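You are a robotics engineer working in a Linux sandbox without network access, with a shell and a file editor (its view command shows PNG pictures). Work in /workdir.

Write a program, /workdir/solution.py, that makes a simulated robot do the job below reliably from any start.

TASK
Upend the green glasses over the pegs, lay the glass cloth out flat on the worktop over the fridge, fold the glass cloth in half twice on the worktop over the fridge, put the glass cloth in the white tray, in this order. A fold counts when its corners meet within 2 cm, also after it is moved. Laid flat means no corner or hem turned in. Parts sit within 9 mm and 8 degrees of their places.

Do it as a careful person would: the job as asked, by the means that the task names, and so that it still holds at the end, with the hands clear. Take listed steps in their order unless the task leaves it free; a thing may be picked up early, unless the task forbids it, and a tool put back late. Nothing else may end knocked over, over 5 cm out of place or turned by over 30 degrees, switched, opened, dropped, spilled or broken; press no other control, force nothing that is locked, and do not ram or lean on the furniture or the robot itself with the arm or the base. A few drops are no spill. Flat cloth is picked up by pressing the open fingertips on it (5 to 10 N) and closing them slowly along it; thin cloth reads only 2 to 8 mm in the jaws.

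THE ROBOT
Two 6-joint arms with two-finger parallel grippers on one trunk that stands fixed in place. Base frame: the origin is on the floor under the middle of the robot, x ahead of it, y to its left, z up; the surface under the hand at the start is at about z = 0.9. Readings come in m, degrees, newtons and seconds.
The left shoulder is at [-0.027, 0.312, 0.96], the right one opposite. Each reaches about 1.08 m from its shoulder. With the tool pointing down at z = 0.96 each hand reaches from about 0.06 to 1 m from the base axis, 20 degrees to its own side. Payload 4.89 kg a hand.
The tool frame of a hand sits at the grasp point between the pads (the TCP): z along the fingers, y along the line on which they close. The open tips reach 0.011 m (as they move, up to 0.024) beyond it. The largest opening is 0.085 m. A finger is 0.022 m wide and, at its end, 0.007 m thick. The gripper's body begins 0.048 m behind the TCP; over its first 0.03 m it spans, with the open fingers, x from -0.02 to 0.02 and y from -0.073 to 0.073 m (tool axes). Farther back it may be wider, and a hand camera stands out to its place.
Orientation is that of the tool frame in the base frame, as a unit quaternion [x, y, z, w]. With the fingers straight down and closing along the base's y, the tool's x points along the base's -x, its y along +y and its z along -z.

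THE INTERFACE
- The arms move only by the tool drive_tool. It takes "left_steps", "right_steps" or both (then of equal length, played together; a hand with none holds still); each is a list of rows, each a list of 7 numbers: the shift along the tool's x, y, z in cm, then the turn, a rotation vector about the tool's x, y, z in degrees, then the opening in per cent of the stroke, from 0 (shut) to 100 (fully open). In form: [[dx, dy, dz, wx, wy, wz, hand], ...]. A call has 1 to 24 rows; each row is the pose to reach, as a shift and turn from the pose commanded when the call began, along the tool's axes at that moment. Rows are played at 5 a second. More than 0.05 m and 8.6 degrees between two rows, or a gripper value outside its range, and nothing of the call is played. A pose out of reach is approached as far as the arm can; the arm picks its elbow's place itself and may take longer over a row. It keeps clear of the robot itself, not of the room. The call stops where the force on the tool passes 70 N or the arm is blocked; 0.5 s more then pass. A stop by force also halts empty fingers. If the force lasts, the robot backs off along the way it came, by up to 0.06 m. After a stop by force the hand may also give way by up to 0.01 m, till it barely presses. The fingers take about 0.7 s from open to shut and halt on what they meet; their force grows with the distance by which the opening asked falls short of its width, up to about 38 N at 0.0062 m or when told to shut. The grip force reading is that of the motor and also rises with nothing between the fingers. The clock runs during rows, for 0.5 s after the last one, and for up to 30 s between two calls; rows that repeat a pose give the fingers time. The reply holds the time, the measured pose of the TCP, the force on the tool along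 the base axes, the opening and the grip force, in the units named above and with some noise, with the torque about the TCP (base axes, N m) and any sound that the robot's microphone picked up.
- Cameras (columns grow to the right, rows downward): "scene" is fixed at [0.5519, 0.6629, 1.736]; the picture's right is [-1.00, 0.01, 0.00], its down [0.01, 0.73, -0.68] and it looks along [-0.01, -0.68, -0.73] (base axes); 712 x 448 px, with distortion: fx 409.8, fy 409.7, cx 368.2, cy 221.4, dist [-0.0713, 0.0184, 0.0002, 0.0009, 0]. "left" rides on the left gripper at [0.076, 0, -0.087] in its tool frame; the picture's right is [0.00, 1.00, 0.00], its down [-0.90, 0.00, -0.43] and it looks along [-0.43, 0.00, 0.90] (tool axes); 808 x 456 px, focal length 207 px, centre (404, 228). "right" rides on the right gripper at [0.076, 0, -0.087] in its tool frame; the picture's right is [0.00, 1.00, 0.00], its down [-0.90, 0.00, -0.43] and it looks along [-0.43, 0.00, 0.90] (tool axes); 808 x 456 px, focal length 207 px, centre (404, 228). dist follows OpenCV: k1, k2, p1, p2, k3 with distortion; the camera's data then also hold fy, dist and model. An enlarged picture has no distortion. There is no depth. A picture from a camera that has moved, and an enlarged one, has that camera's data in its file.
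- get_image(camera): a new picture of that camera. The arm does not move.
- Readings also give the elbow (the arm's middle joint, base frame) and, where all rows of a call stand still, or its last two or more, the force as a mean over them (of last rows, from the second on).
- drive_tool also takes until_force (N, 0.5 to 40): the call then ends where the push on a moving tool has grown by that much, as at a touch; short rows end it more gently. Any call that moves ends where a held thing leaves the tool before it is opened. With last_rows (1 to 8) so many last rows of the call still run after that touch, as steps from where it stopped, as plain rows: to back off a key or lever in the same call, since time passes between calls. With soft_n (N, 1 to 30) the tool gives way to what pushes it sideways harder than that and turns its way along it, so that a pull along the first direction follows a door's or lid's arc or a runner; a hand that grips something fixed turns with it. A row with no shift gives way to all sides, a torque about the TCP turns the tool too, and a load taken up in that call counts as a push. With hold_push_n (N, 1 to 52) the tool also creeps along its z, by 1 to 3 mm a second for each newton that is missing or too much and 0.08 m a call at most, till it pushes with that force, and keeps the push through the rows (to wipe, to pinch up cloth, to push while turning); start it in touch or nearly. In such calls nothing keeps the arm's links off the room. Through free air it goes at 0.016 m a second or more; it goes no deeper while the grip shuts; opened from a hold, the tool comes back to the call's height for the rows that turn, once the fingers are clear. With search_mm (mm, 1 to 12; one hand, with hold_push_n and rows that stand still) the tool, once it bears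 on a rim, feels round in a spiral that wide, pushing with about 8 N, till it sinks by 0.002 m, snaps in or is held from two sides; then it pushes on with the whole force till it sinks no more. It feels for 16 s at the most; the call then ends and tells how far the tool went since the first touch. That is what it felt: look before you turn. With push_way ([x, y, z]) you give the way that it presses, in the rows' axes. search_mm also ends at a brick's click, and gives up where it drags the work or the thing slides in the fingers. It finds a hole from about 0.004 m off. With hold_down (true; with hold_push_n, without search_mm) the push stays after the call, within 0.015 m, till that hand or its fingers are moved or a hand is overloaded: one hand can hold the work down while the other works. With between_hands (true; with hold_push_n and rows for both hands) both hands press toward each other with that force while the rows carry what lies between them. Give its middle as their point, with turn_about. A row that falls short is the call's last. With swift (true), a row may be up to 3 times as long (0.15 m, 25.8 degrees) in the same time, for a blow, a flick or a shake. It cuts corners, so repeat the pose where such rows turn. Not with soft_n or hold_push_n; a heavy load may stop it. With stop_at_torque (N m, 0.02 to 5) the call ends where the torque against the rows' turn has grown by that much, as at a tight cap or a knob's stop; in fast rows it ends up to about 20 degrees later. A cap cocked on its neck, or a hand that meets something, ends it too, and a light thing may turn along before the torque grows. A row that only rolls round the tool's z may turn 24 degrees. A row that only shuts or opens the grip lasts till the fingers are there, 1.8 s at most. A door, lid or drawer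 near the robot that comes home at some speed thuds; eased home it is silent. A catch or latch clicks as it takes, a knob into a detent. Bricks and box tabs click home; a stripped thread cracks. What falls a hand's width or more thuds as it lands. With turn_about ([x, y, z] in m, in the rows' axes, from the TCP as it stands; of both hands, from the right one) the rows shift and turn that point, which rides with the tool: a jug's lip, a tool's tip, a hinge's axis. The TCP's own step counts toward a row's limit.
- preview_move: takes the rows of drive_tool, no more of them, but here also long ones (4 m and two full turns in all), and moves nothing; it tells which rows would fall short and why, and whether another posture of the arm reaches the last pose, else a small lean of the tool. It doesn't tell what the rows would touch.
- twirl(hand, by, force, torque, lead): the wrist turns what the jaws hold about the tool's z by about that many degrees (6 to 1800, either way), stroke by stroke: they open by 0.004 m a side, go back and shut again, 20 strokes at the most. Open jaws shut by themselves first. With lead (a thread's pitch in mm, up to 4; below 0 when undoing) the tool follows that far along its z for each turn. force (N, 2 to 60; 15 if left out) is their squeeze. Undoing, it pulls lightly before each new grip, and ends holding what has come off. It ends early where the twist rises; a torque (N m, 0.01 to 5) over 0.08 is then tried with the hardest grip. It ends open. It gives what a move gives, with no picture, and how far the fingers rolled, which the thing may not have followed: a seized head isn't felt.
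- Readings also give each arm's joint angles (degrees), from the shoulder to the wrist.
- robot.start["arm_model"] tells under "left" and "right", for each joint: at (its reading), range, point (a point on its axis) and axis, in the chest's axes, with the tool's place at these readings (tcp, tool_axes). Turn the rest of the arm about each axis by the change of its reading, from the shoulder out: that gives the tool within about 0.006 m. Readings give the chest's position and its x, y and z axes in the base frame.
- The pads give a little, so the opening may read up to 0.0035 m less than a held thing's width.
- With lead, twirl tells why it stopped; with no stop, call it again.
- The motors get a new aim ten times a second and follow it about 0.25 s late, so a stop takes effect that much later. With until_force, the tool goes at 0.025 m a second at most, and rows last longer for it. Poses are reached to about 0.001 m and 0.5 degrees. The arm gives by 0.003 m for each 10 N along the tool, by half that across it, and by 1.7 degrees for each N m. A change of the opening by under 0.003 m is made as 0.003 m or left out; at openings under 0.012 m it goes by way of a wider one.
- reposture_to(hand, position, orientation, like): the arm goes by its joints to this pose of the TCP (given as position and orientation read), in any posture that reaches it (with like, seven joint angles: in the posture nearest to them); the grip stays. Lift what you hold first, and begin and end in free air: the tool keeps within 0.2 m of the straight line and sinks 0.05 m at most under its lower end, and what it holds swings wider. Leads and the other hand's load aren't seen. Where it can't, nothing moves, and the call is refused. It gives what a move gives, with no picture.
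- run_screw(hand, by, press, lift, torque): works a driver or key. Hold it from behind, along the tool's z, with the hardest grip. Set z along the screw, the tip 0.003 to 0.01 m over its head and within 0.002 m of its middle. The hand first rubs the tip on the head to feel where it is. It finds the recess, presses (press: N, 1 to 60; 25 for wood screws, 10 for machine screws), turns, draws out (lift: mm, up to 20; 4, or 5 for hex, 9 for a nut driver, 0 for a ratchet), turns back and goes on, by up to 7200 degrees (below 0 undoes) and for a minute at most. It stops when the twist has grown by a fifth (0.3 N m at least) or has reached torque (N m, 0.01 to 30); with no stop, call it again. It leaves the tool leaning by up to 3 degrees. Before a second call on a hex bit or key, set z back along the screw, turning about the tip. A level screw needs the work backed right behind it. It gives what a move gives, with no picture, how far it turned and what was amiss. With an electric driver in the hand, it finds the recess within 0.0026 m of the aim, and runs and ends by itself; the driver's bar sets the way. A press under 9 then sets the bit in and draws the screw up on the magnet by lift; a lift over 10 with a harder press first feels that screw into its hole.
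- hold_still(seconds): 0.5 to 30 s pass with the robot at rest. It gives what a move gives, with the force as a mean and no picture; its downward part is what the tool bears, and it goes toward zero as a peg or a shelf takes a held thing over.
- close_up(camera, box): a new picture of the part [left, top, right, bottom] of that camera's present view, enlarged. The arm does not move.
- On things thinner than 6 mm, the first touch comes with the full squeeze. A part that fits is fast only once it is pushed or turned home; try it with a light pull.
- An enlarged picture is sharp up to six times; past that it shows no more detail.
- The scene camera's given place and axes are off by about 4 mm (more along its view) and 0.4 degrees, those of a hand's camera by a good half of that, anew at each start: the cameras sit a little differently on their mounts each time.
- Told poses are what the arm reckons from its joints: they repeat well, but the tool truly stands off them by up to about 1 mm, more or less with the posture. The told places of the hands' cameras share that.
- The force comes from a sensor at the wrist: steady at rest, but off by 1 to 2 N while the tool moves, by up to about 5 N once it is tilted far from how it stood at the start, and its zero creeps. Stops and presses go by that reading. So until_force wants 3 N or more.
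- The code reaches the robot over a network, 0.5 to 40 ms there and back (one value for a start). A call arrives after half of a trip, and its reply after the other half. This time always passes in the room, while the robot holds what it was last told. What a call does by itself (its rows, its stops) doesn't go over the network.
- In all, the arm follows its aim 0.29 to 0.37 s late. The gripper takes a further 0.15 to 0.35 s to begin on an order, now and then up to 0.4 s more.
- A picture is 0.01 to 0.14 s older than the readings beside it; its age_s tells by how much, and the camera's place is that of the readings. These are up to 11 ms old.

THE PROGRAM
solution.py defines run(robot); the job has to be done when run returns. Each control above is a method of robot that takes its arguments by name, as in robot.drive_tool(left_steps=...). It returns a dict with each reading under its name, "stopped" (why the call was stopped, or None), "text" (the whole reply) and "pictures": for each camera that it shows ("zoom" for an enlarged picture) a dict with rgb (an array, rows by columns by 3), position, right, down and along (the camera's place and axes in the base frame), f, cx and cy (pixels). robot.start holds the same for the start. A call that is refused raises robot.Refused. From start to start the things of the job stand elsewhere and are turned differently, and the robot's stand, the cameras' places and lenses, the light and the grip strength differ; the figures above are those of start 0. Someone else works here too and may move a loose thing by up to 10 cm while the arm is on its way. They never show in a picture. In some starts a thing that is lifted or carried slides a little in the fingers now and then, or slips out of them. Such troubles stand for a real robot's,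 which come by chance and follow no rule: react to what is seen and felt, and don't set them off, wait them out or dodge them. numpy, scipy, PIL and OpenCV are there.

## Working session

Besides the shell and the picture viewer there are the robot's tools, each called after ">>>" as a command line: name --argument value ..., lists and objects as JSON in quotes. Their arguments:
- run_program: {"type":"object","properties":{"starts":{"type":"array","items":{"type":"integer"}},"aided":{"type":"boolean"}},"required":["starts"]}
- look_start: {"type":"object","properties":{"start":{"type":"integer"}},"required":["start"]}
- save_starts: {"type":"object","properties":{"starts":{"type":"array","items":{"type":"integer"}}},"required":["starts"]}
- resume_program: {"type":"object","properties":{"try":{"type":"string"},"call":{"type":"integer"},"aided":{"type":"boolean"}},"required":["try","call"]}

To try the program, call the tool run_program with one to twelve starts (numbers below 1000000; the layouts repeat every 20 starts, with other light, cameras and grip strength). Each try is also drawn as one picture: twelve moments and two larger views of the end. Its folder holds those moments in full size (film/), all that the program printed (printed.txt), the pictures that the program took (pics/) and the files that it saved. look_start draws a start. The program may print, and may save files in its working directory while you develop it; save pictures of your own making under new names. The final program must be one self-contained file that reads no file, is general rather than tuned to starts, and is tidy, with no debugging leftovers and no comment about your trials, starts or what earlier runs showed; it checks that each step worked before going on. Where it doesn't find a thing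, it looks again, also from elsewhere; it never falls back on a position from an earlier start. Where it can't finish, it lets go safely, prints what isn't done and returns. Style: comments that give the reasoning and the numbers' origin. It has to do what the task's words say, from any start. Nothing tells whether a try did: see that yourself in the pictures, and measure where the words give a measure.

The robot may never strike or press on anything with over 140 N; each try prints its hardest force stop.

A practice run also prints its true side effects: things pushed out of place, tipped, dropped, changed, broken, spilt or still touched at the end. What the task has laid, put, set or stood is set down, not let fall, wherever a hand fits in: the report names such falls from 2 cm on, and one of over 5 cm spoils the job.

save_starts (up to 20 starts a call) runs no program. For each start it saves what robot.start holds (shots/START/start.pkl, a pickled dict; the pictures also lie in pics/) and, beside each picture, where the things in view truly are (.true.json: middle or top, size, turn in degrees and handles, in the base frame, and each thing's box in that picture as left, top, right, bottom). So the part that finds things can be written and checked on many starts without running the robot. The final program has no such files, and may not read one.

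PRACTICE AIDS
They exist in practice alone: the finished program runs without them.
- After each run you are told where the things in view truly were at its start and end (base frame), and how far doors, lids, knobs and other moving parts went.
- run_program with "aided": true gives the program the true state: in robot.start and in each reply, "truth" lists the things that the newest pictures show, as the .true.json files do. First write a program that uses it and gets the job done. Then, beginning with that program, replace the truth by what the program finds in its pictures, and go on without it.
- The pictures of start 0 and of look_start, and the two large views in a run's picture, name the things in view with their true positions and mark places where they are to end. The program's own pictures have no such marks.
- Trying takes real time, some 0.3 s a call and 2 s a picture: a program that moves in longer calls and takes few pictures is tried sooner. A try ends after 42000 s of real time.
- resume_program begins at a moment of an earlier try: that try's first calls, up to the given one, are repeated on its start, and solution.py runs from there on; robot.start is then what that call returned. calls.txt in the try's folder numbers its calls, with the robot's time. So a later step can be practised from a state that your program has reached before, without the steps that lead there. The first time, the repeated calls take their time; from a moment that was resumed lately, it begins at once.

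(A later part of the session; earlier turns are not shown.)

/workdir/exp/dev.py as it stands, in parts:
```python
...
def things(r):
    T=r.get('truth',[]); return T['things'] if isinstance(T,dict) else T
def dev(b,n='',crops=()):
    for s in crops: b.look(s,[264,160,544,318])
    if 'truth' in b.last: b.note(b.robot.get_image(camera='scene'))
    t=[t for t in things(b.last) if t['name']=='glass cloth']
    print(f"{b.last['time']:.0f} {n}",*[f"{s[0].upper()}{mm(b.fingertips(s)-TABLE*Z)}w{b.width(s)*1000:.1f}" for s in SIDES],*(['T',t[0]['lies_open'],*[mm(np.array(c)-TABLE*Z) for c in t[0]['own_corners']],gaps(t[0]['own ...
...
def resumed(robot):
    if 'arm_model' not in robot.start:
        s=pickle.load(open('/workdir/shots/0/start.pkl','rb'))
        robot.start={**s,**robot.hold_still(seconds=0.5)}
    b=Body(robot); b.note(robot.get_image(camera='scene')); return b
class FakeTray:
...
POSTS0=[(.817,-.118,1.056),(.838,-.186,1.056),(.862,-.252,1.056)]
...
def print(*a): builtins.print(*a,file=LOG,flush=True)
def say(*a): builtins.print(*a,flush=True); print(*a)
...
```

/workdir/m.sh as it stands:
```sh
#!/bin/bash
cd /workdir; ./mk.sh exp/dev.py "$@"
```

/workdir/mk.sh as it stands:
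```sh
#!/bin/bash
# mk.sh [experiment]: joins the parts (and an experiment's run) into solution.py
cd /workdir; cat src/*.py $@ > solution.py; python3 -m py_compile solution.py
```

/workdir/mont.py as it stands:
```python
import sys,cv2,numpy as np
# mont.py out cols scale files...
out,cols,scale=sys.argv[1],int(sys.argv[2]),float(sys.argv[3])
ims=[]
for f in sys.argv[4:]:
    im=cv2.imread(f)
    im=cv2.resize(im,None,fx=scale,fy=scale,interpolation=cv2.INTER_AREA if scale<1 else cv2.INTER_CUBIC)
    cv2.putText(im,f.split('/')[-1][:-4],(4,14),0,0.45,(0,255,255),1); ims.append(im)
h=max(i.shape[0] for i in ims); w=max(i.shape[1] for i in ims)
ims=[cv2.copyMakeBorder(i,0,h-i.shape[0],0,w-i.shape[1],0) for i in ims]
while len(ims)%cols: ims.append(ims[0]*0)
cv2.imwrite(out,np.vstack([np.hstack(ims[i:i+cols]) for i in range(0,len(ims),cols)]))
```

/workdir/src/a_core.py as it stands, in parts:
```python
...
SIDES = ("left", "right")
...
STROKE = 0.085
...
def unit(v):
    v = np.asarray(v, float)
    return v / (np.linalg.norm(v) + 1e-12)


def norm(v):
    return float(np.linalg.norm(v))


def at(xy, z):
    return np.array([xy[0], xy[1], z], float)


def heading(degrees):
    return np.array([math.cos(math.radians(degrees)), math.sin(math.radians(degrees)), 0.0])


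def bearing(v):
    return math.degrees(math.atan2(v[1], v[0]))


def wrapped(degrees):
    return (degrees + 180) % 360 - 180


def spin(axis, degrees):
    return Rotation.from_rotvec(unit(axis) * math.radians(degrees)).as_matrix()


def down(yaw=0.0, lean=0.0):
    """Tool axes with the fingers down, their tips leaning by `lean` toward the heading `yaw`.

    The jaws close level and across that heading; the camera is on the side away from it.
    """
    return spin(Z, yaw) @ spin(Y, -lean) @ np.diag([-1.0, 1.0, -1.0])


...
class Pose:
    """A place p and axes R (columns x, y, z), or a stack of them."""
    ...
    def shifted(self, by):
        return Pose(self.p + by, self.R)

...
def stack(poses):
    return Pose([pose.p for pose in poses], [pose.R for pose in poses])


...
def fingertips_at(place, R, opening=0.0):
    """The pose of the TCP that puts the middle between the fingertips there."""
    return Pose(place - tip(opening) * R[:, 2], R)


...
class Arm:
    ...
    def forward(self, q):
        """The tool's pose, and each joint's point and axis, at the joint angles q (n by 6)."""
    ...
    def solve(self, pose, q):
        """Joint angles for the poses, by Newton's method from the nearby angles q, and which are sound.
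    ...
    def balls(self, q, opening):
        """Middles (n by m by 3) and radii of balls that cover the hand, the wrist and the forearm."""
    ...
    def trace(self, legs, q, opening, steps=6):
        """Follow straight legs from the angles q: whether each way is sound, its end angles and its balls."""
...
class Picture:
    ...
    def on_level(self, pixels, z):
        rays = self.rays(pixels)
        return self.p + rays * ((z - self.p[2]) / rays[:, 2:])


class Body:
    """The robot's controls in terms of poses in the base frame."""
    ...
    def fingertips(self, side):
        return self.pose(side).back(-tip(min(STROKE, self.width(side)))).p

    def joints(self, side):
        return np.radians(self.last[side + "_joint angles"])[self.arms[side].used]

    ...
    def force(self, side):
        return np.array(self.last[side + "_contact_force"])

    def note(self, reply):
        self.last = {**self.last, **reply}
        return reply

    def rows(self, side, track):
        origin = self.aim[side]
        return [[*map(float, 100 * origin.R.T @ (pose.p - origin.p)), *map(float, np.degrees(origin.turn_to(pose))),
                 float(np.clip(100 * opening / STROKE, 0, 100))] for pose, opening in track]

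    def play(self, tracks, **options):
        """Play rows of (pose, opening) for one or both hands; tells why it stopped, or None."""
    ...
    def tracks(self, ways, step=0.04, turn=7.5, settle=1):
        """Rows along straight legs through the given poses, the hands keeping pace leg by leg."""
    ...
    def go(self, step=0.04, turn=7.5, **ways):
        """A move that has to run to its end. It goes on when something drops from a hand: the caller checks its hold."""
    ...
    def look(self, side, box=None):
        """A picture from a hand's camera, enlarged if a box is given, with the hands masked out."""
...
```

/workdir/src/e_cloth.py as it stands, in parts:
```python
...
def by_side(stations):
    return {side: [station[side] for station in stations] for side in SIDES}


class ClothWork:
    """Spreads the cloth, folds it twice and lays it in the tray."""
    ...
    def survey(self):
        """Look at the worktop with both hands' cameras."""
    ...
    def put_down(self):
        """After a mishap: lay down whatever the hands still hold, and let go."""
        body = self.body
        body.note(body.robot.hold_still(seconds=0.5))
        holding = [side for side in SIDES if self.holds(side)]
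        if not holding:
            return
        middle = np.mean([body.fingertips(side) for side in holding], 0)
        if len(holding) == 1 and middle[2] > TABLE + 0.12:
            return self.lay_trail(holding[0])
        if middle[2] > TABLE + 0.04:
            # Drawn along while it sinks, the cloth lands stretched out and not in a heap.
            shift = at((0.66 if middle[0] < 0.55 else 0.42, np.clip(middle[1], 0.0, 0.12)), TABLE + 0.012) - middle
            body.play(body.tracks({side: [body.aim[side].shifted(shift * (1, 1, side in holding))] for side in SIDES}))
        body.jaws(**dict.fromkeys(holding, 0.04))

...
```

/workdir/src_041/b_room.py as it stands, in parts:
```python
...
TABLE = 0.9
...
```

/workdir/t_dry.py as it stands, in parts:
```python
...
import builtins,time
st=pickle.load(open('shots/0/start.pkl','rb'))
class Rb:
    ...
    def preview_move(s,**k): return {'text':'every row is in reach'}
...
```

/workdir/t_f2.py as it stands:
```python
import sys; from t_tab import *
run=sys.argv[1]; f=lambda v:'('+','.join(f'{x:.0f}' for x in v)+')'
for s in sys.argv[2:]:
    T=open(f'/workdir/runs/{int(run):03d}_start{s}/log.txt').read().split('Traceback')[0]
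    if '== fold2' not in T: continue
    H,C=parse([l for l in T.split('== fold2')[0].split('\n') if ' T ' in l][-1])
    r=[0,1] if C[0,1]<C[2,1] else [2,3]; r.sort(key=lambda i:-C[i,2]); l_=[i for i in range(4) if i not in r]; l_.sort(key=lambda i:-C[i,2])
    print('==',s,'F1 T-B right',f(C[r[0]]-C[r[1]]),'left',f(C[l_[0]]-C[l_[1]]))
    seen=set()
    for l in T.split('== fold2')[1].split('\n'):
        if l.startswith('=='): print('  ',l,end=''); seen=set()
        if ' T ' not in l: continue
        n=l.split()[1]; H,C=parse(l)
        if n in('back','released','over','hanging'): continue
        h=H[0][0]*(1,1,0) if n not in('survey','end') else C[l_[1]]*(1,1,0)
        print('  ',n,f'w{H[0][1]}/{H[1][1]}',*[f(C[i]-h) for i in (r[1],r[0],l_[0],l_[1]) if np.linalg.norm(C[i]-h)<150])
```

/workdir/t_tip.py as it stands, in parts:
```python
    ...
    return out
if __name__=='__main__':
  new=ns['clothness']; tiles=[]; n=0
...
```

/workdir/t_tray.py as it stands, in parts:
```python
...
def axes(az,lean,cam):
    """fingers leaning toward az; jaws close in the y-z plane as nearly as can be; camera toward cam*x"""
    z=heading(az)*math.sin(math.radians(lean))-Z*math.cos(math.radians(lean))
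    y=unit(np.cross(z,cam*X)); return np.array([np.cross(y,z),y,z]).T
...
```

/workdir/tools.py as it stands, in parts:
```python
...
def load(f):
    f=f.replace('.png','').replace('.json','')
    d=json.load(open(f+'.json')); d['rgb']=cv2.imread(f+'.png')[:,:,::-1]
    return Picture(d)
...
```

```bash
cd /workdir
grep -n "" runs/042_start32/calls.txt | sed -n '196,222p' | cut -c1-90; cat > t_ik.py <<'EOF'
from tools import *
st=pickle.load(open('shots/0/start.pkl','rb'))
class Rb: start=st
B=Body(Rb()); A=B.arms['left']; print(np.degrees(A.limits).T, A.points.round(3), A.axes.round(2))
def face(head,tilt,flip): return down(head,tilt)@spin(Z,90+flip)
for y in (.065,.15,.22,.32):
  for tilt in (45,60,75,90):
    out=f'y{y} tilt{tilt}: '
    for head in (-20,-40,-55,-70,-85):
        P=fingertips_at(np.array([.295,y,.9]),face(head,tilt,0),.03)
        mid=Pose(P.p+[.1,0,.12],face(-90,40,0))
        ok,q,(m,r)=A.trace([stack([mid]),stack([P])],B.joints('left'),.03)
        out+=f"{head}:{'ok' if ok[0] else '--'}{np.degrees(q[0]).round().astype(int).tolist() if ok[0] else ''} "
    print(out.replace(', ',','))
EOF
python3 t_ik.py; python3 mont.py v/a.png 2 1 start0/pics/000_scene.png start0/pics/000_left.png
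```

```text
196:196 377.6 s close_up
197:197 377.6 s close_up
198:198 377.7 s get_image
199:199 377.8 s preview_move
200:200 380.9 s drive_tool
201:201 380.9 s get_image
202:202 380.9 s get_image
203:203 382.2 s drive_tool
204:204 382.2 s get_image
205:205 382.2 s get_image
206:206 383.7 s drive_tool
207:207 398.2 s drive_tool
208:208 398.2 s get_image
209:209 403.1 s drive_tool
210:210 404.4 s drive_tool
211:211 405.8 s drive_tool
212:212 405.8 s get_image
213:213 410.9 s drive_tool
214:214 410.9 s get_image
215:215 410.9 s get_image
216:216 411.0 s get_image
217:217 414.3 s drive_tool
218:218 414.3 s get_image
219:219 414.3 s get_image
220:220 414.3 s get_image
221:221 415.8 s drive_tool
222:222 415.8 s get_image
[[-170.  -95.    2.  -66. -170. -175.]
 [ 170.  112.  164.  273.  170.  175.]] [[ 0.06   0.42   0.96 ]
 [-0.026  0.313  0.96 ]
 [ 0.095  0.383  1.382]
 [ 0.39   0.146  1.484]
 [ 0.311  0.047  1.484]
 [ 0.388 -0.016  1.384]] [[ 0.    0.   -1.  ]
 [ 0.63  0.78  0.  ]
 [ 0.63  0.78  0.  ]
 [-0.63 -0.78  0.  ]
 [ 0.78 -0.63 -0.  ]
 [ 0.   -0.    1.  ]]
y0.065 tilt45: -20:ok[52,5,152,197,112,-66] -40:-- -55:-- -70:-- -85:-- 
y0.065 tilt60: -20:-- -40:-- -55:-- -70:-- -85:-- 
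y0.065 tilt75: -20:-- -40:-- -55:-- -70:-- -85:-- 
y0.065 tilt90: -20:-- -40:-- -55:-- -70:-- -85:-- 
y0.15 tilt45: -20:-- -40:-- -55:-- -70:-- -85:-- 
y0.15 tilt60: -20:-- -40:-- -55:-- -70:-- -85:-- 
y0.15 tilt75: -20:-- -40:-- -55:-- -70:-- -85:-- 
y0.15 tilt90: -20:-- -40:-- -55:-- -70:-- -85:-- 
y0.22 tilt45: -20:-- -40:-- -55:-- -70:-- -85:-- 
y0.22 tilt60: -20:-- -40:-- -55:-- -70:-- -85:-- 
y0.22 tilt75: -20:-- -40:-- -55:-- -70:-- -85:-- 
y0.22 tilt90: -20:-- -40:-- -55:-- -70:-- -85:-- 
y0.32 tilt45: -20:-- -40:-- -55:-- -70:-- -85:-- 
y0.32 tilt60: -20:-- -40:-- -55:-- -70:-- -85:-- 
y0.32 tilt75: -20:-- -40:-- -55:-- -70:-- -85:-- 
y0.32 tilt90: -20:-- -40:-- -55:-- -70:-- -85:-- 
```

View /workdir/v/a.png

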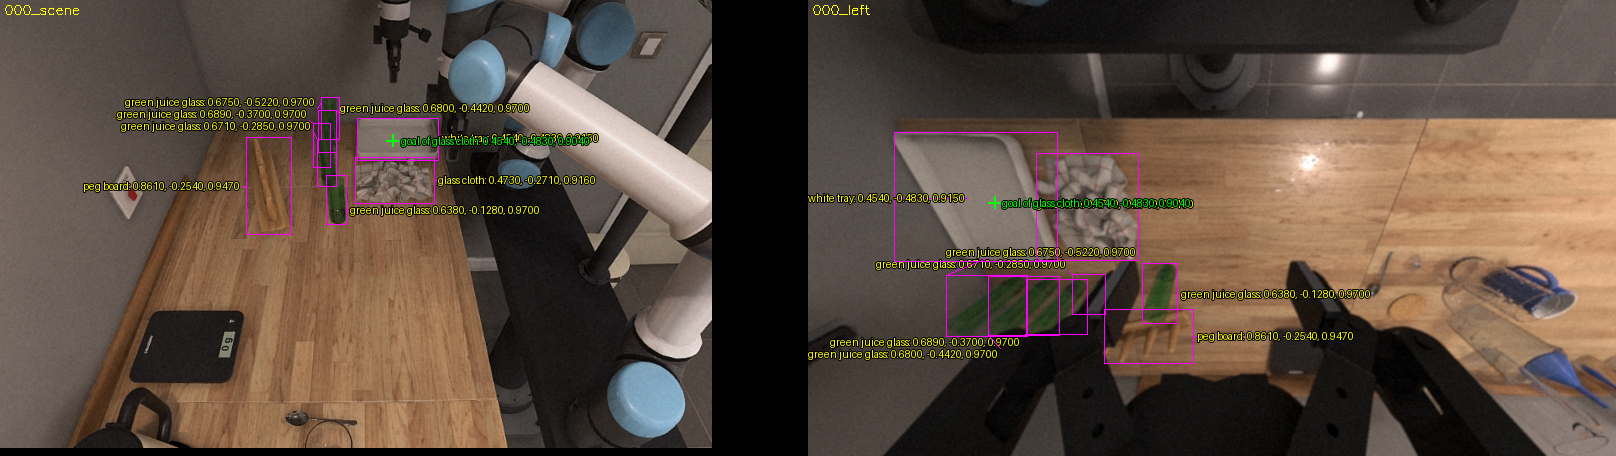

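```bash
cd /workdir && cat > t_ik.py <<'EOF'
from tools import *
st=pickle.load(open('shots/0/start.pkl','rb'))
class Rb: start=st
B=Body(Rb()); A=B.arms['left']
def face(head,tilt,flip): return down(head,tilt)@spin(Z,90+flip)
rng=np.random.default_rng(0)
def sols(P,n=80):
    q=rng.uniform(A.limits[:,0],A.limits[:,1],(n,6)); PP=stack([P]*n)
    for _ in range(3): q,ok=A.solve(PP,q)
    q=np.degrees(q); q=wrapped(q); q[:,3]=(q[:,3]+66)%360-66
    t=A.forward(np.radians(q))[0]; ok=(np.linalg.norm(t.p-P.p,axis=1)<1e-3)&(q[:,2]>0)&(q[:,1]>-95)&(q[:,1]<112)&(q[:,4]>0)&(np.abs(q[:,0])<170)
    return sorted({tuple(int(v) for v in r.round()) for r in q[ok]},key=lambda r:abs(r[0]))[:1]
if __name__=='__main__':
  for y in (-.1,0.05,.2,.33):
    for tilt in (45,70):
        out=f'y{y} tilt{tilt}: '
        for head in (-135,-110,-90,-60,-30,0,30,60):
            P=fingertips_at(np.array([.29,y,.9]),face(head,tilt,0),.03)
            out+=f"{head}:"+''.join(str(r[:5]) for r in sols(P))+' '
        print(out.replace(', ',','))
EOF
python3 t_ik.py
```

```text
y-0.1 tilt45: -135:(32,16,115,119,46) -110:(32,12,129,154,46) -90:(36,13,136,180,55) -60:(49,15,138,198,82) -30:(63,19,131,190,113) 0:(71,22,118,158,132) 30:(71,27,100,115,134) 60:(68,35,80,84,124) 
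y-0.1 tilt70: -135:(26,24,113,95,28) -110:(24,25,136,172,20) -90:(27,36,142,229,33) -60:(46,39,142,251,77) -30:(68,40,132,236,126) 0:(77,37,119,187,156) 30:(77,36,93,91,154) 60:(71,50,64,52,135) 
y0.05 tilt45: -135:(15,3,127,103,52) -110:(11,-7,142,126,46) -90:(11,-11,153,153,46) -60:(24,-4,160,195,65) -30:(48,5,154,202,103) 0:(62,7,142,174,129) 30:(65,10,125,131,135) 60:(62,18,109,98,127) 
y0.05 tilt70: -135:(8,16,122,79,41) -110:(0,3,143,103,28) -90:(-4,2,162,155,20) -60:(10,61,167,289,44) -30:(54,43,155,266,112) 0:(72,33,141,215,153) 30:(73,21,122,112,156) 60:(67,32,97,70,139) 
y0.2 tilt45: -135:(-8,-6,133,88,65) -110:(-18,-20,144,92,56) -90:(-27,-37,153,91,51) -60:(-43,-81,159,66,46) -30:(-8,-82,171,127,64) 0:(42,-11,164,189,119) 30:(53,-7,148,148,135) 60:(51,0,132,112,131) 
y0.2 tilt70: -135:(-13,12,127,72,60) -110:(-28,-1,142,77,51) -90:(-43,-17,154,75,46) -60: -30: 0:(58,47,162,265,143) 30:(65,10,148,145,159) 60:(59,16,124,86,145) 
y0.33 tilt45: -135:(-28,-7,132,81,78) -110:(-42,-18,140,81,71) -90:(-56,-31,147,77,66) -60:(-89,-67,153,46,68) -30: 0: 30:(27,-29,167,167,126) 60:(34,-18,151,130,135) 
y0.33 tilt70: -135:(-31,13,125,68,77) -110:(-47,4,136,71,69) -90:(-63,-6,146,72,65) -60:(-105,-41,161,50,76) -30: 0: 30:(48,41,169,240,157) 60:(47,1,147,110,154) 
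```

```bash
cd /workdir && cat > t_ik2.py <<'EOF'
from t_ik import *
for y in (.065,.14,.2):
    for tilt in (25,35,45):
        out=f'y{y} tilt{tilt}: '
        for head in (-30,-15,0,15,30):
            Q=[]
            for side,sg in zip(SIDES,(1,-1)):
                P=fingertips_at(np.array([.295,sg*y,.895]),down(sg*head,tilt)@spin(Z,sg*90),.05)
                mid=fingertips_at(np.array([.42,sg*y,1.05]),down(sg*90,0),.05) if 0 else Pose(P.p+[.15,0,.12],down(0,0)@spin(Z,sg*90))
                ok,q,_=B.arms[side].trace([stack([Pose(mid.p,down())]),stack([mid]),stack([P])],B.joints(side),.05,steps=10)
                Q.append((q,B.arms[side].balls(q,.05),norm(B.arms[side].forward(q)[0].p-P.p)))
            (l,lr),(r,rr)=Q[0][1],Q[1][1]
            gap=(np.linalg.norm(l[0][:,None]-r[0][None],axis=-1)-lr[:,None]-rr).min()
            out+=f"{head}:e{np.degrees(Q[0][0][0,2]):.0f}/{np.degrees(Q[1][0][0,2]):.0f} w{np.degrees(Q[0][0][0,5]):.0f} g{gap*1000:.0f}{'!' if max(Q[0][2],Q[1][2])>.002 else ''}  "
        print(out)
print((down(0,0)@spin(Z,90))[:,0]); print(B.arms['right'].points.round(3))
EOF
python3 t_ik2.py; grep -n "== fold1" -B3 runs/042_start32/log.txt | cut -c1-200
```

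```text
y0.065 tilt25: -30:e145/145 w-80 g62  -15:e142/142 w-61 g32  0:e138/138 w-43 g6  15:e134/134 w-25 g-20  30:e129/129 w-7 g-77  
y0.065 tilt35: -30:e151/151 w-79 g80  -15:e147/147 w-60 g41  0:e141/141 w-40 g6  15:e135/135 w-21 g-40  30:e129/129 w-1 g-81  
y0.065 tilt45: -30:e156/156 w-79 g89  -15:e150/150 w-60 g50  0:e144/144 w-39 g6  15:e137/137 w-17 g-61  30:e128/128 w5 g-82  
y0.14 tilt25: -30:e154/154 w-92 g212  -15:e151/151 w-72 g182  0:e148/148 w-53 g156  15:e144/144 w-34 g130  30:e139/139 w-15 g73  
y0.14 tilt35: -30:e161/161 w-92 g230  -15:e157/157 w-71 g191  0:e152/152 w-50 g156  15:e146/146 w-29 g110  30:e140/140 w-9 g29  
y0.14 tilt45: -30:e168/168 w-92 g239  -15:e162/162 w-70 g200  0:e155/155 w-48 g156  15:e148/148 w-25 g89  30:e140/140 w-3 g-10  
y0.2 tilt25: -30:e159/159 w-107 g332  -15:e158/157 w-85 g303  0:e155/155 w-64 g276  15:e151/151 w-44 g250  30:e146/146 w-24 g193  
y0.2 tilt35: -30:e166/166 w-110 g350  -15:e164/164 w-84 g311  0:e160/160 w-61 g276  15:e154/154 w-39 g230  30:e148/148 w-18 g149  
y0.2 tilt45: -30:e173/173 w-117 g359  -15:e171/171 w-83 g320  0:e164/164 w-58 g276  15:e157/157 w-34 g209  30:e149/149 w-11 g110  
[-1.57102109e-12  1.00000000e+00  0.00000000e+00]
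[[ 0.06  -0.42   0.96 ]
 [ 0.098 -0.287  0.96 ]
 [-0.022 -0.389  1.376]
 [ 0.349 -0.496  1.442]
 [ 0.384 -0.374  1.442]
 [ 0.48  -0.402  1.343]]
70-   S 0.965 (433,305,428,308) (388,-99)51S89 (693,-113)127L74 (696,316)-138S89 (389,334)-45L87
71-378 survey L(570,210,334)w0.0 R(562,-230,325)w0.0 T 1.0 (697,-110,1) (699,320,3) (387,337,1) (387,-99,1) 
72-   dent 8 -60
73:== fold1
```

```bash
cd /workdir && cat > exp/g.py <<'EOF'
import traceback
def T(b):
    b.note(b.robot.get_image(camera='scene'))
    return np.array([t for t in things(b.last) if t['name']=='glass cloth'][0]['own_corners'])
def shove(b,now,goal,twists,push=4,opening=STROKE):
    m0,m1=(now['left']+now['right'])/2,(goal['left']+goal['right'])/2
    l0=bearing(now['left']-now['right']); dl=wrapped(bearing(goal['left']-goal['right'])-l0); half=norm(now['left']-now['right'])/2
    def hands(t,up):
        return {s:fingertips_at(at(m0+t*(m1-m0),TABLE+up)+sg*half*heading(l0+t*dl),down(l0+t*dl+twists[s]),opening) for s,sg in zip(SIDES,(1,-1))}
    b.opening.update(left=opening,right=opening)
    b.go(**by_side([hands(0,.06),hands(0,.008)]))
    n=int(np.clip(max(abs(dl)/5,max(norm(goal[s]-now[s]) for s in SIDES)/.012),3,18))
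    ts=[0]*5+[*np.linspace(0,1,n+1)[1:],1]
    st=b.play({s:[(hands(t,.008)[s],opening) for t in ts] for s in SIDES},hold_push_n=push)
    dev(b,'shoved '+str(st))
    b.go(**{s:b.aim[s].shifted(.06*Z) for s in SIDES})
def scoop_axes(side,head,tilt):
    sg=1 if side=='left' else -1
    return spin(Z,sg*head)@spin(Y,-tilt)@down(-90*sg)
def lower_at(L,R,w):
    c=R[:,1]*np.sign(R[0,1])
    return fingertips_at(np.array(L)+w/2*c,R,w)
EOF
cat > exp/e31.py <<'EOF'
def run(robot):
    b=resumed(robot); W=ClothWork(b,FakeTray(),POSTS0)
    try:
        C=T(b); near={'left':C[2,:2],'right':C[3,:2]}; mid=(near['left']+near['right'])/2; u=unit(near['left']-near['right']); v=np.array([u[1],-u[0]])
        shove(b,{s:mid+sg*.15*u+.09*v for s,sg in zip(SIDES,(1,-1))},{s:np.array([.275+.09,sg*.15]) for s,sg in zip(SIDES,(1,-1))},{'left':-180,'right':0})
        b.go(**{s:fingertips_at(np.array([.3,sg*.2,1.0]),scoop_axes(s,0,0),STROKE) for s,sg in zip(SIDES,(1,-1))})
        dev(b,'over',SIDES)
        for y in (.2,.065):
            for tilt in (35,45):
                out=f'{y} {tilt}:'
                for head in (-30,-15,0,10,20,30):
                    ways={s:[lower_at((.29,sg*y,z),scoop_axes(s,head,tilt),STROKE) for z in (.96,.86)] for s,sg in zip(SIDES,(1,-1))}
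                    r=robot.preview_move(**{s+'_steps':b.rows(s,[(p,STROKE) for p in w]) for s,w in ways.items()})['text']
                    out+=f" {head}:{'ok' if 'every row is in reach' in r else '--'}"
                    if 'every row' not in r and head in(0,-15): print(y,tilt,head,r[:260])
                print(out)
        b.go(**{s:lower_at((.24,sg*.2,.93),scoop_axes(s,25,30),STROKE) for s,sg in zip(SIDES,(1,-1))})
        for s in SIDES: b.look(s)
        dev(b,'front')
    except Exception as e:
        say('TROUBLE',repr(e)[:100],round(b.last['time'])); print(traceback.format_exc()[-900:]); print(b.last['text'][:300]); dev(b,'trouble')
EOF
./m.sh exp/g.py exp/e31.py; python3 -c "
from tools import *
print(down(-90)[:,0],down(90-180)[:,0])"
```

```text
[-1.57102109e-12  1.00000000e+00  0.00000000e+00] [-1.57102109e-12  1.00000000e+00  0.00000000e+00]
```

>>> resume_program --try "runs/042_start32" --call 198 --aided true

```text
start 32: the program ran to its end; ended at 391 s after 38 calls; force stops 0; side effects: none; picture: runs/043_start32/film.png
truly, at the start (base frame, m): peg board middle [0.829, -0.344, 0.947], turned -73.0 degrees; green juice glass middle [0.687, -0.064, 0.97], turned -99.0 degrees; green juice glass middle [0.682, -0.258, 0.97], turned -96.0 degrees; green juice glass middle [0.675, -0.36, 0.97], turned -98.0 degrees; green juice glass middle [0.681, -0.441, 0.97], turned -104.0 degrees; green juice glass middle [0.697, -0.538, 0.97], turned -88.0 degrees; glass cloth middle [0.473, -0.271, 0.916], its own corners [[0.364, -0.347, 0.901], [0.594, -0.36, 0.903], [0.588, -0.198, 0.901], [0.357, -0.215, 0.901]], 28% lying open; worktop over the fridge top [0.57, 0.06, 0.9], turned -90.0 degrees; cloth tray top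 [0.49, -0.482, 0.904], turned -2.0 degrees; white tray middle [0.49, -0.482, 0.915], turned -2.0 degrees
truly, at the end (base frame, m): peg board middle [0.829, -0.344, 0.947], turned -73.0 degrees; green juice glass middle [0.786, -0.21, 0.986], turned -80.0 degrees; green juice glass middle [0.827, -0.342, 0.986], turned -44.0 degrees; green juice glass middle [0.848, -0.41, 0.986], turned -151.0 degrees; green juice glass middle [0.869, -0.479, 0.986], turned 164.0 degrees; green juice glass middle [0.804, -0.276, 0.986], turned 119.0 degrees; glass cloth middle [0.433, 0.004, 0.901], its own corners [[0.593, -0.219, 0.901], [0.593, 0.209, 0.903], [0.284, 0.226, 0.894], [0.281, -0.213, 0.896]], 99% lying open; worktop over the fridge top [0.57, 0.06, 0.9], turned -90.0 degrees; cloth tray top [0.49, -0.482, 0.904], turned -2.0 degrees; white tray middle [0.49, -0.482, 0.915], turned -2.0 degrees
truly, parts that move: kitchen scale tare button slides from 0 (shut) to 2 (open) mm: -0 at the start, -0 to -0 on the way, -0 at the end; fridge wall switch turns from 0 (shut) to 14 (open) degrees: -0 at the start, -0 to -0 on the way, -0 at the end; kettle switch turns from 0 (shut) to 14 (open) degrees: 0 at the start, 0 to 0 on the way, 0 at the end
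```

```bash
cd /workdir; cut -c1-330 runs/043_start32/log.txt; cd runs/043_start32/pics; python3 ../../../mont.py ../../../v/a.png 2 0.8 $(ls *_zoom.png | tail -2) $(ls *_left.png | tail -1) $(ls *_right.png | tail -1) $(ls *_scene.png | tail -1)
```

```text
386 shoved None L(365,151,1)w85.2 R(364,-148,1)w85.2 T 1.0 (593,-219,1) (593,209,3) (284,227,-6) (281,-213,-4) 
389 over L(300,199,98)w85.2 R(300,-199,99)w85.2 T 0.99 (593,-219,1) (593,209,3) (284,226,-6) (281,-213,-4) 
0.2 35 -15 left hand would fall short: row 2 (row 2: the arm would meet the robot's body; short by 0.04 m and 0.0 degrees; no clear posture reaches the last pose from here; it does with the tool turned by [4.0, 14.0, 0.0] degrees about the base axes)
right hand would fal
0.2 35 0 left hand would fall short: row 2 (row 2: the arm would meet the robot's body; short by 0.004 m and 0.0 degrees; no clear posture reaches the last pose from here; it does with the tool turned by [0.0, 15.0, 0.0] degrees about the base axes)
0.2 35: -30:-- -15:-- 0:-- 10:ok 20:ok 30:ok
0.2 45 -15 left hand would fall short: row 2 (row 2: the arm would meet the robot's body; short by 0.096 m and 0.0 degrees; another posture of the arm reaches the last pose)
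right hand would fall short: row 2 (row 2: the arm would meet the robot's body; short by 0.095 m 
0.2 45 0 left hand would fall short: row 2 (row 2: the arm would meet the robot's body; short by 0.053 m and 0.0 degrees; no clear posture reaches the last pose from here; it does with the tool turned by [0.0, 15.0, 0.0] degrees about the base axes)
right hand would fa
0.2 45: -30:-- -15:-- 0:-- 10:-- 20:ok 30:ok
0.065 35: -30:ok -15:ok 0:ok 10:ok 20:-- 30:--
0.065 45: -30:ok -15:ok 0:ok 10:-- 20:-- 30:--
391 front L(273,216,50)w85.2 R(274,-215,51)w85.2 T 0.99 (593,-219,1) (593,209,3) (284,226,-6) (281,-213,-4) 
```

View /workdir/v/a.png

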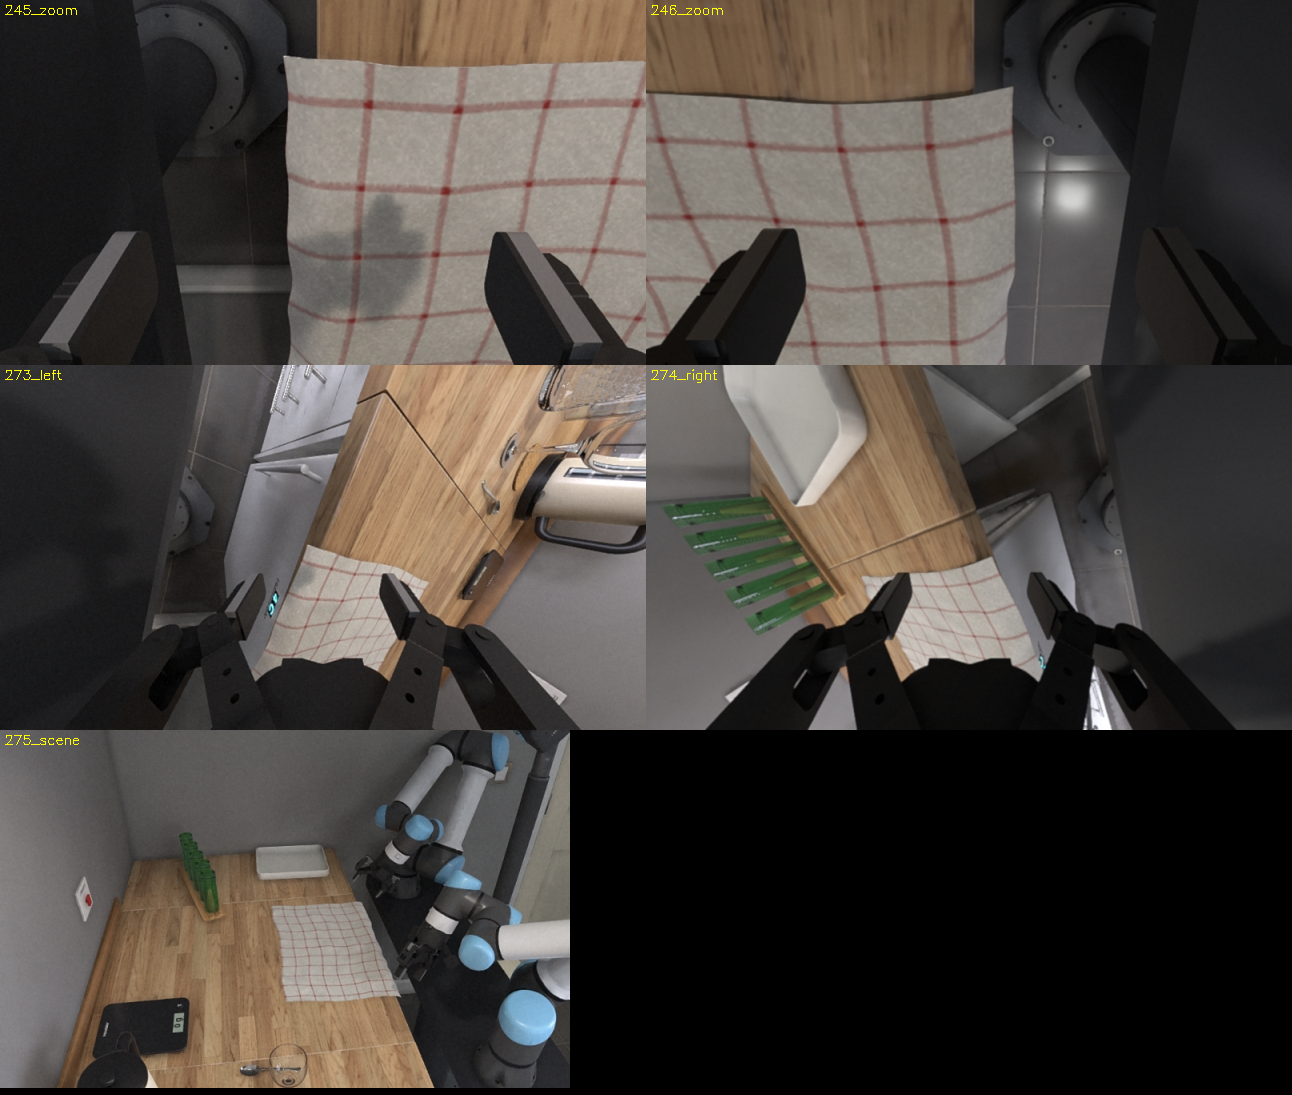

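```bash
cd /workdir && tail -2 runs/043_start32/calls.txt; python3 - <<'EOF'
from tools import *
for f in ('245_zoom','246_zoom'):
    p=load('runs/043_start32/pics/'+f); print(p.rgb.shape, p.on_level([(318/.8,10/.8),(318/.8,50/.8)] if f[2]=='5' else [((974-646)/.8,10/.8),((974-646)/.8,80/.8)],.9).round(4))
EOF
cat >> exp/g.py <<'EOF'
SG=dict(left=1,right=-1)
def scoop(b,ys,head=15,tilt=35,xe=.30,look=True):
    R={s:scoop_axes(s,head,tilt) for s in ys}
    b.opening.update(dict.fromkeys(ys,STROKE))
    P=lambda s,dx,dz,w=STROKE: lower_at((xe+dx,ys[s],TABLE+dz),R[s],w)
    b.go(**{s:[P(s,-.035,.02),P(s,-.035,-.01)] for s in ys})
    b.go(step=.012,**{s:[P(s,-.025,-.031),P(s,-.009,-.031)] for s in ys})
    if look: dev(b,'under',SIDES)
    b.go(step=.006,**{s:[P(s,-.008,.003),P(s,.004,.009)] for s in ys})
    if look: dev(b,'raised',SIDES)
    ws=[*np.arange(STROKE-.008,.012,-.008),0,0,0]
    st=b.play({s:[(P(s,.004,.009,w),w) for w in ws] for s in ys})
    dev(b,'closed '+str(st),SIDES if look else ())
    return R
EOF
cat > exp/e32.py <<'EOF'
def run(robot):
    b=resumed(robot); W=ClothWork(b,FakeTray(),POSTS0)
    try:
        C=T(b); R=scoop(b,{'left':C[2,1]-.014,'right':C[3,1]+.014})
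        s0={s:b.fingertips(s) for s in SIDES}; far={'left':C[1],'right':C[0]}
        def hands(x,h,phi):
            return {s:fingertips_at(np.array([far[s][0]+x,s0[s][1]+(far['left'][1]+far['right'][1]-C[2,1]-C[3,1])/2*(1+x/.29),TABLE+h]),spin(Y,phi)@R[s]) for s in SIDES}
        b.go(step=.02,**by_side([hands(-.27,.04,10),hands(-.205,.11,25),hands(-.143,.15,35)])); dev(b,'apex',['left'])
        b.go(step=.02,**by_side([hands(-.085,.105,45),hands(-.025,.04,60)])); dev(b,'low',SIDES)
        b.go(step=.01,**by_side([hands(-.02,.011,70)])); dev(b,'down',SIDES)
        c={s:b.aim[s].R[:,1]*np.sign(b.aim[s].R[2,1]) for s in SIDES}
        b.play({s:[(b.aim[s].shifted(.007*c[s]),.014)]*3 for s in SIDES}); dev(b,'open')
        b.go(step=.008,**{s:b.aim[s].shifted([.035,0,.012]) for s in SIDES}); dev(b,'out',SIDES)
        b.go(**{s:b.aim[s].shifted([0,0,.08]) for s in SIDES})
        S=W.survey()
    except Exception as e:
        say('TROUBLE',repr(e)[:100],round(b.last['time'])); print(traceback.format_exc()[-900:]); print(b.last['text'][:300]); dev(b,'trouble')
EOF
./m.sh exp/g.py exp/e32.py
```

```text
235 391.0 s get_image
236 391.0 s get_image
(456, 808, 3) [[0.2985 0.2453 0.9   ]
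 [0.2984 0.2295 0.9   ]]
(456, 808, 3) [[ 0.2962 -0.2464  0.9   ]
 [ 0.2962 -0.2175  0.9   ]]
```

```bash
cd /workdir && sed -i 's/xe=.30,/xe=.298,/' exp/g.py && ./m.sh exp/g.py exp/e32.py
```

```text
(no output)
```

>>> resume_program --try "runs/043_start32" --call 236 --aided true

```text
start 32: the program ran to its end; ended at 416 s after 37 calls; force stops 0; side effects: none; picture: runs/044_start32/film.png
truly, at the start (base frame, m): peg board middle [0.829, -0.344, 0.947], turned -73.0 degrees; green juice glass middle [0.687, -0.064, 0.97], turned -99.0 degrees; green juice glass middle [0.682, -0.258, 0.97], turned -96.0 degrees; green juice glass middle [0.675, -0.36, 0.97], turned -98.0 degrees; green juice glass middle [0.681, -0.441, 0.97], turned -104.0 degrees; green juice glass middle [0.697, -0.538, 0.97], turned -88.0 degrees; glass cloth middle [0.473, -0.271, 0.916], its own corners [[0.364, -0.347, 0.901], [0.594, -0.36, 0.903], [0.588, -0.198, 0.901], [0.357, -0.215, 0.901]], 28% lying open; worktop over the fridge top [0.57, 0.06, 0.9], turned -90.0 degrees; cloth tray top [0.49, -0.482, 0.904], turned -2.0 degrees; white tray middle [0.49, -0.482, 0.915], turned -2.0 degrees
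truly, at the end (base frame, m): peg board middle [0.829, -0.344, 0.947], turned -73.0 degrees; green juice glass middle [0.786, -0.21, 0.986], turned -80.0 degrees; green juice glass middle [0.827, -0.342, 0.986], turned -44.0 degrees; green juice glass middle [0.848, -0.41, 0.986], turned -151.0 degrees; green juice glass middle [0.869, -0.479, 0.986], turned 164.0 degrees; green juice glass middle [0.804, -0.276, 0.986], turned 119.0 degrees; glass cloth middle [0.514, 0.001, 0.904], its own corners [[0.591, -0.222, 0.901], [0.588, 0.209, 0.903], [0.555, 0.209, 0.93], [0.567, -0.206, 0.938]], 48% lying open; worktop over the fridge top [0.57, 0.06, 0.9], turned -90.0 degrees; cloth tray top [0.49, -0.482, 0.904], turned -2.0 degrees; small wine glass middle [0.62, 0.495, 0.976], turned -90.0 degrees; teaspoon middle [0.65, 0.415, 0.907], turned -4.0 degrees; white tray middle [0.49, -0.482, 0.915], turned -2.0 degrees
truly, parts that move: kitchen scale tare button slides from 0 (shut) to 2 (open) mm: -0 at the start, -0 to -0 on the way, -0 at the end; kettle switch turns from 0 (shut) to 14 (open) degrees: 0 at the start, 0 to 0 on the way, 0 at the end
```

```bash
cd /workdir; cut -c1-200 runs/044_start32/log.txt; cd runs/044_start32/pics; python3 ../../../mont.py ../../../v/a.png 4 0.47 $(ls *_zoom.png)
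```

```text
394 under L(323,222,-7)w85.2 R(322,-208,-7)w85.2 T 0.99 (593,-219,1) (593,209,3) (284,226,-6) (281,-213,-4) 
397 raised L(336,221,33)w85.2 R(335,-208,33)w85.2 T 0.99 (593,-219,1) (593,209,3) (308,218,32) (298,-199,37) 
400 closed None L(302,212,8)w1.6 R(302,-199,9)w1.6 T 0.97 (584,-224,1) (587,210,3) (288,207,30) (286,-188,34) 
404 apex L(450,206,150)w1.6 R(450,-205,149)w1.6 T 0.51 (590,-222,1) (587,208,3) (450,201,175) (452,-194,178) 
406 low L(568,202,40)w1.6 R(567,-210,39)w1.6 T 0.48 (590,-222,1) (587,208,3) (579,196,63) (581,-198,65) 
408 down L(573,201,11)w1.6 R(572,-210,10)w1.6 T 0.47 (591,-222,1) (588,209,3) (587,196,32) (591,-198,33) 
409 open L(567,200,15)w13.6 R(566,-209,13)w13.6 T 0.48 (591,-222,1) (588,209,3) (583,197,37) (580,-205,36) 
411 out L(602,200,27)w13.6 R(601,-209,26)w13.6 T 0.48 (591,-222,1) (588,209,3) (556,209,31) (568,-206,38) 
   S 0.447 (442,145,431,140) (441,-219)47S90 (446,223)-50L90
416 survey L(569,209,336)w0.0 R(560,-230,325)w0.0 T 0.48 (591,-222,1) (588,209,3) (555,209,30) (567,-206,38) 
```

View /workdir/v/a.png

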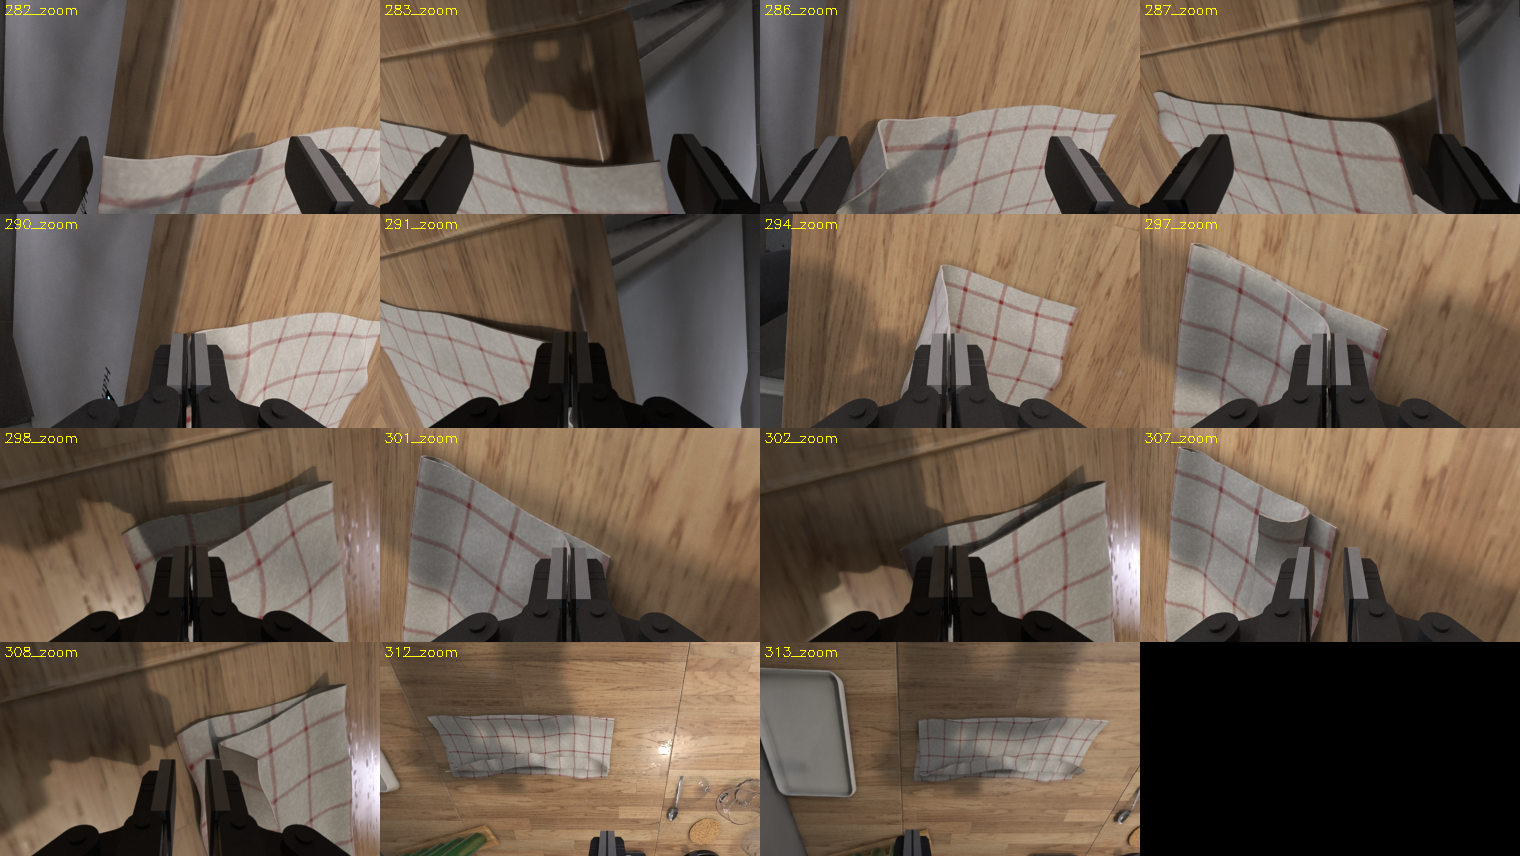

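```bash
cd /workdir
python3 - <<'EOF'
s=open('exp/g.py').read()
s=s.replace("[P(s,-.008,.003),P(s,.004,.009)]","[P(s,-.008,.0),P(s,-.004,.004)]").replace("P(s,.004,.009,w)","P(s,-.004,.004,w)").replace("head=15","head=12")
open('exp/g.py','w').write(s)
EOF
cat > exp/e32.py <<'EOF'
def run(robot):
    b=resumed(robot); W=ClothWork(b,FakeTray(),POSTS0)
    try:
        C=T(b); R=scoop(b,{'left':C[2,1]-.022,'right':C[3,1]+.022})
        s0={s:b.fingertips(s) for s in SIDES}; far={'left':C[1],'right':C[0]}
        def hands(x,h,phi,more=0):
            return {s:fingertips_at(np.array([far[s][0]+x,s0[s][1]+SG[s]*more+(far['left'][1]+far['right'][1]-C[2,1]-C[3,1])/2*(1+x/.29),TABLE+h]),spin(Y,phi)@R[s]) for s in SIDES}
        b.go(step=.02,**by_side([hands(-.275,.04,15)]))
        st=b.play(b.tracks(by_side([hands(-.275,.04,15,.04)]),.002),until_force=3); dev(b,'stretched',SIDES); print(st,b.force('left'),b.force('right'))
        m=(b.fingertips('left')[1]-b.fingertips('right')[1]-s0['left'][1]+s0['right'][1])/2-.003
        b.go(step=.02,**by_side([hands(-.205,.11,25,m),hands(-.143,.15,35,m)])); dev(b,'apex',['left']); print(b.force('left'),b.force('right'))
        b.go(step=.02,**by_side([hands(-.085,.105,50,m),hands(-.025,.04,70,m)])); dev(b,'low',['left'])
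        b.go(step=.01,**by_side([hands(-.02,.012,80,m)])); dev(b,'down',SIDES)
        c={s:b.aim[s].R[:,1]*np.sign(b.aim[s].R[2,1]) for s in SIDES}
        b.play({s:[(b.aim[s].shifted(.012*c[s]),.024)]*3 for s in SIDES}); dev(b,'open')
        b.go(step=.008,**{s:b.aim[s].shifted([.035,0,.012]) for s in SIDES}); dev(b,'out',SIDES)
        b.go(**{s:b.aim[s].shifted([0,0,.08]) for s in SIDES})
        S=W.survey()
    except Exception as e:
        say('TROUBLE',repr(e)[:100],round(b.last['time'])); print(traceback.format_exc()[-900:]); print(b.last['text'][:300]); dev(b,'trouble')
EOF
./m.sh exp/g.py exp/e32.py
cat > sh.sh <<'EOF'
#!/bin/bash
# sh.sh [cols scale fields]: log and zoom montage of the newest run
cd /workdir; R=$(ls -d runs/* | tail -1); echo $R; cut -c1-170 $R/log.txt | sed 's/survey L([^)]*)w[0-9.]* R([^)]*)w[0-9.]* /s /' | grep -v "^   S "
cd $R/pics; python3 ../../../mont.py ../../../v/a.png ${1:-4} ${2:-0.42} $(echo $(ls *_zoom.png) | cut -d' ' -f${3:-1-})
EOF
chmod +x sh.sh
```

```text
(no output)
```

>>> resume_program --try "runs/043_start32" --call 236 --aided true

```text
start 32: the program ran to its end; ended at 419 s after 41 calls; force stops 0; side effects: none; picture: runs/045_start32/film.png
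truly, at the start (base frame, m): peg board middle [0.829, -0.344, 0.947], turned -73.0 degrees; green juice glass middle [0.687, -0.064, 0.97], turned -99.0 degrees; green juice glass middle [0.682, -0.258, 0.97], turned -96.0 degrees; green juice glass middle [0.675, -0.36, 0.97], turned -98.0 degrees; green juice glass middle [0.681, -0.441, 0.97], turned -104.0 degrees; green juice glass middle [0.697, -0.538, 0.97], turned -88.0 degrees; glass cloth middle [0.473, -0.271, 0.916], its own corners [[0.364, -0.347, 0.901], [0.594, -0.36, 0.903], [0.588, -0.198, 0.901], [0.357, -0.215, 0.901]], 28% lying open; worktop over the fridge top [0.57, 0.06, 0.9], turned -90.0 degrees; cloth tray top [0.49, -0.482, 0.904], turned -2.0 degrees; white tray middle [0.49, -0.482, 0.915], turned -2.0 degrees
truly, at the end (base frame, m): peg board middle [0.829, -0.344, 0.947], turned -73.0 degrees; green juice glass middle [0.786, -0.21, 0.986], turned -82.0 degrees; green juice glass middle [0.827, -0.342, 0.986], turned -44.0 degrees; green juice glass middle [0.848, -0.41, 0.986], turned -151.0 degrees; green juice glass middle [0.869, -0.479, 0.986], turned 164.0 degrees; green juice glass middle [0.804, -0.276, 0.986], turned 119.0 degrees; glass cloth middle [0.517, -0.002, 0.903], its own corners [[0.59, -0.225, 0.901], [0.589, 0.205, 0.901], [0.596, 0.216, 0.901], [0.589, -0.222, 0.903]], 52% lying open; worktop over the fridge top [0.57, 0.06, 0.9], turned -90.0 degrees; cloth tray top [0.49, -0.482, 0.904], turned -2.0 degrees; small wine glass middle [0.62, 0.495, 0.976], turned -90.0 degrees; teaspoon middle [0.65, 0.415, 0.907], turned -4.0 degrees; white tray middle [0.49, -0.482, 0.915], turned -2.0 degrees; kitchen scale tare button middle [0.864, 0.205, 0.919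], slid to -0.0 (shut 0.0, open 0.002)
truly, parts that move: kitchen scale tare button slides from 0 (shut) to 2 (open) mm: -0 at the start, -0 to -0 on the way, -0 at the end; kettle switch turns from 0 (shut) to 14 (open) degrees: 0 at the start, 0 to 0 on the way, 0 at the end
```

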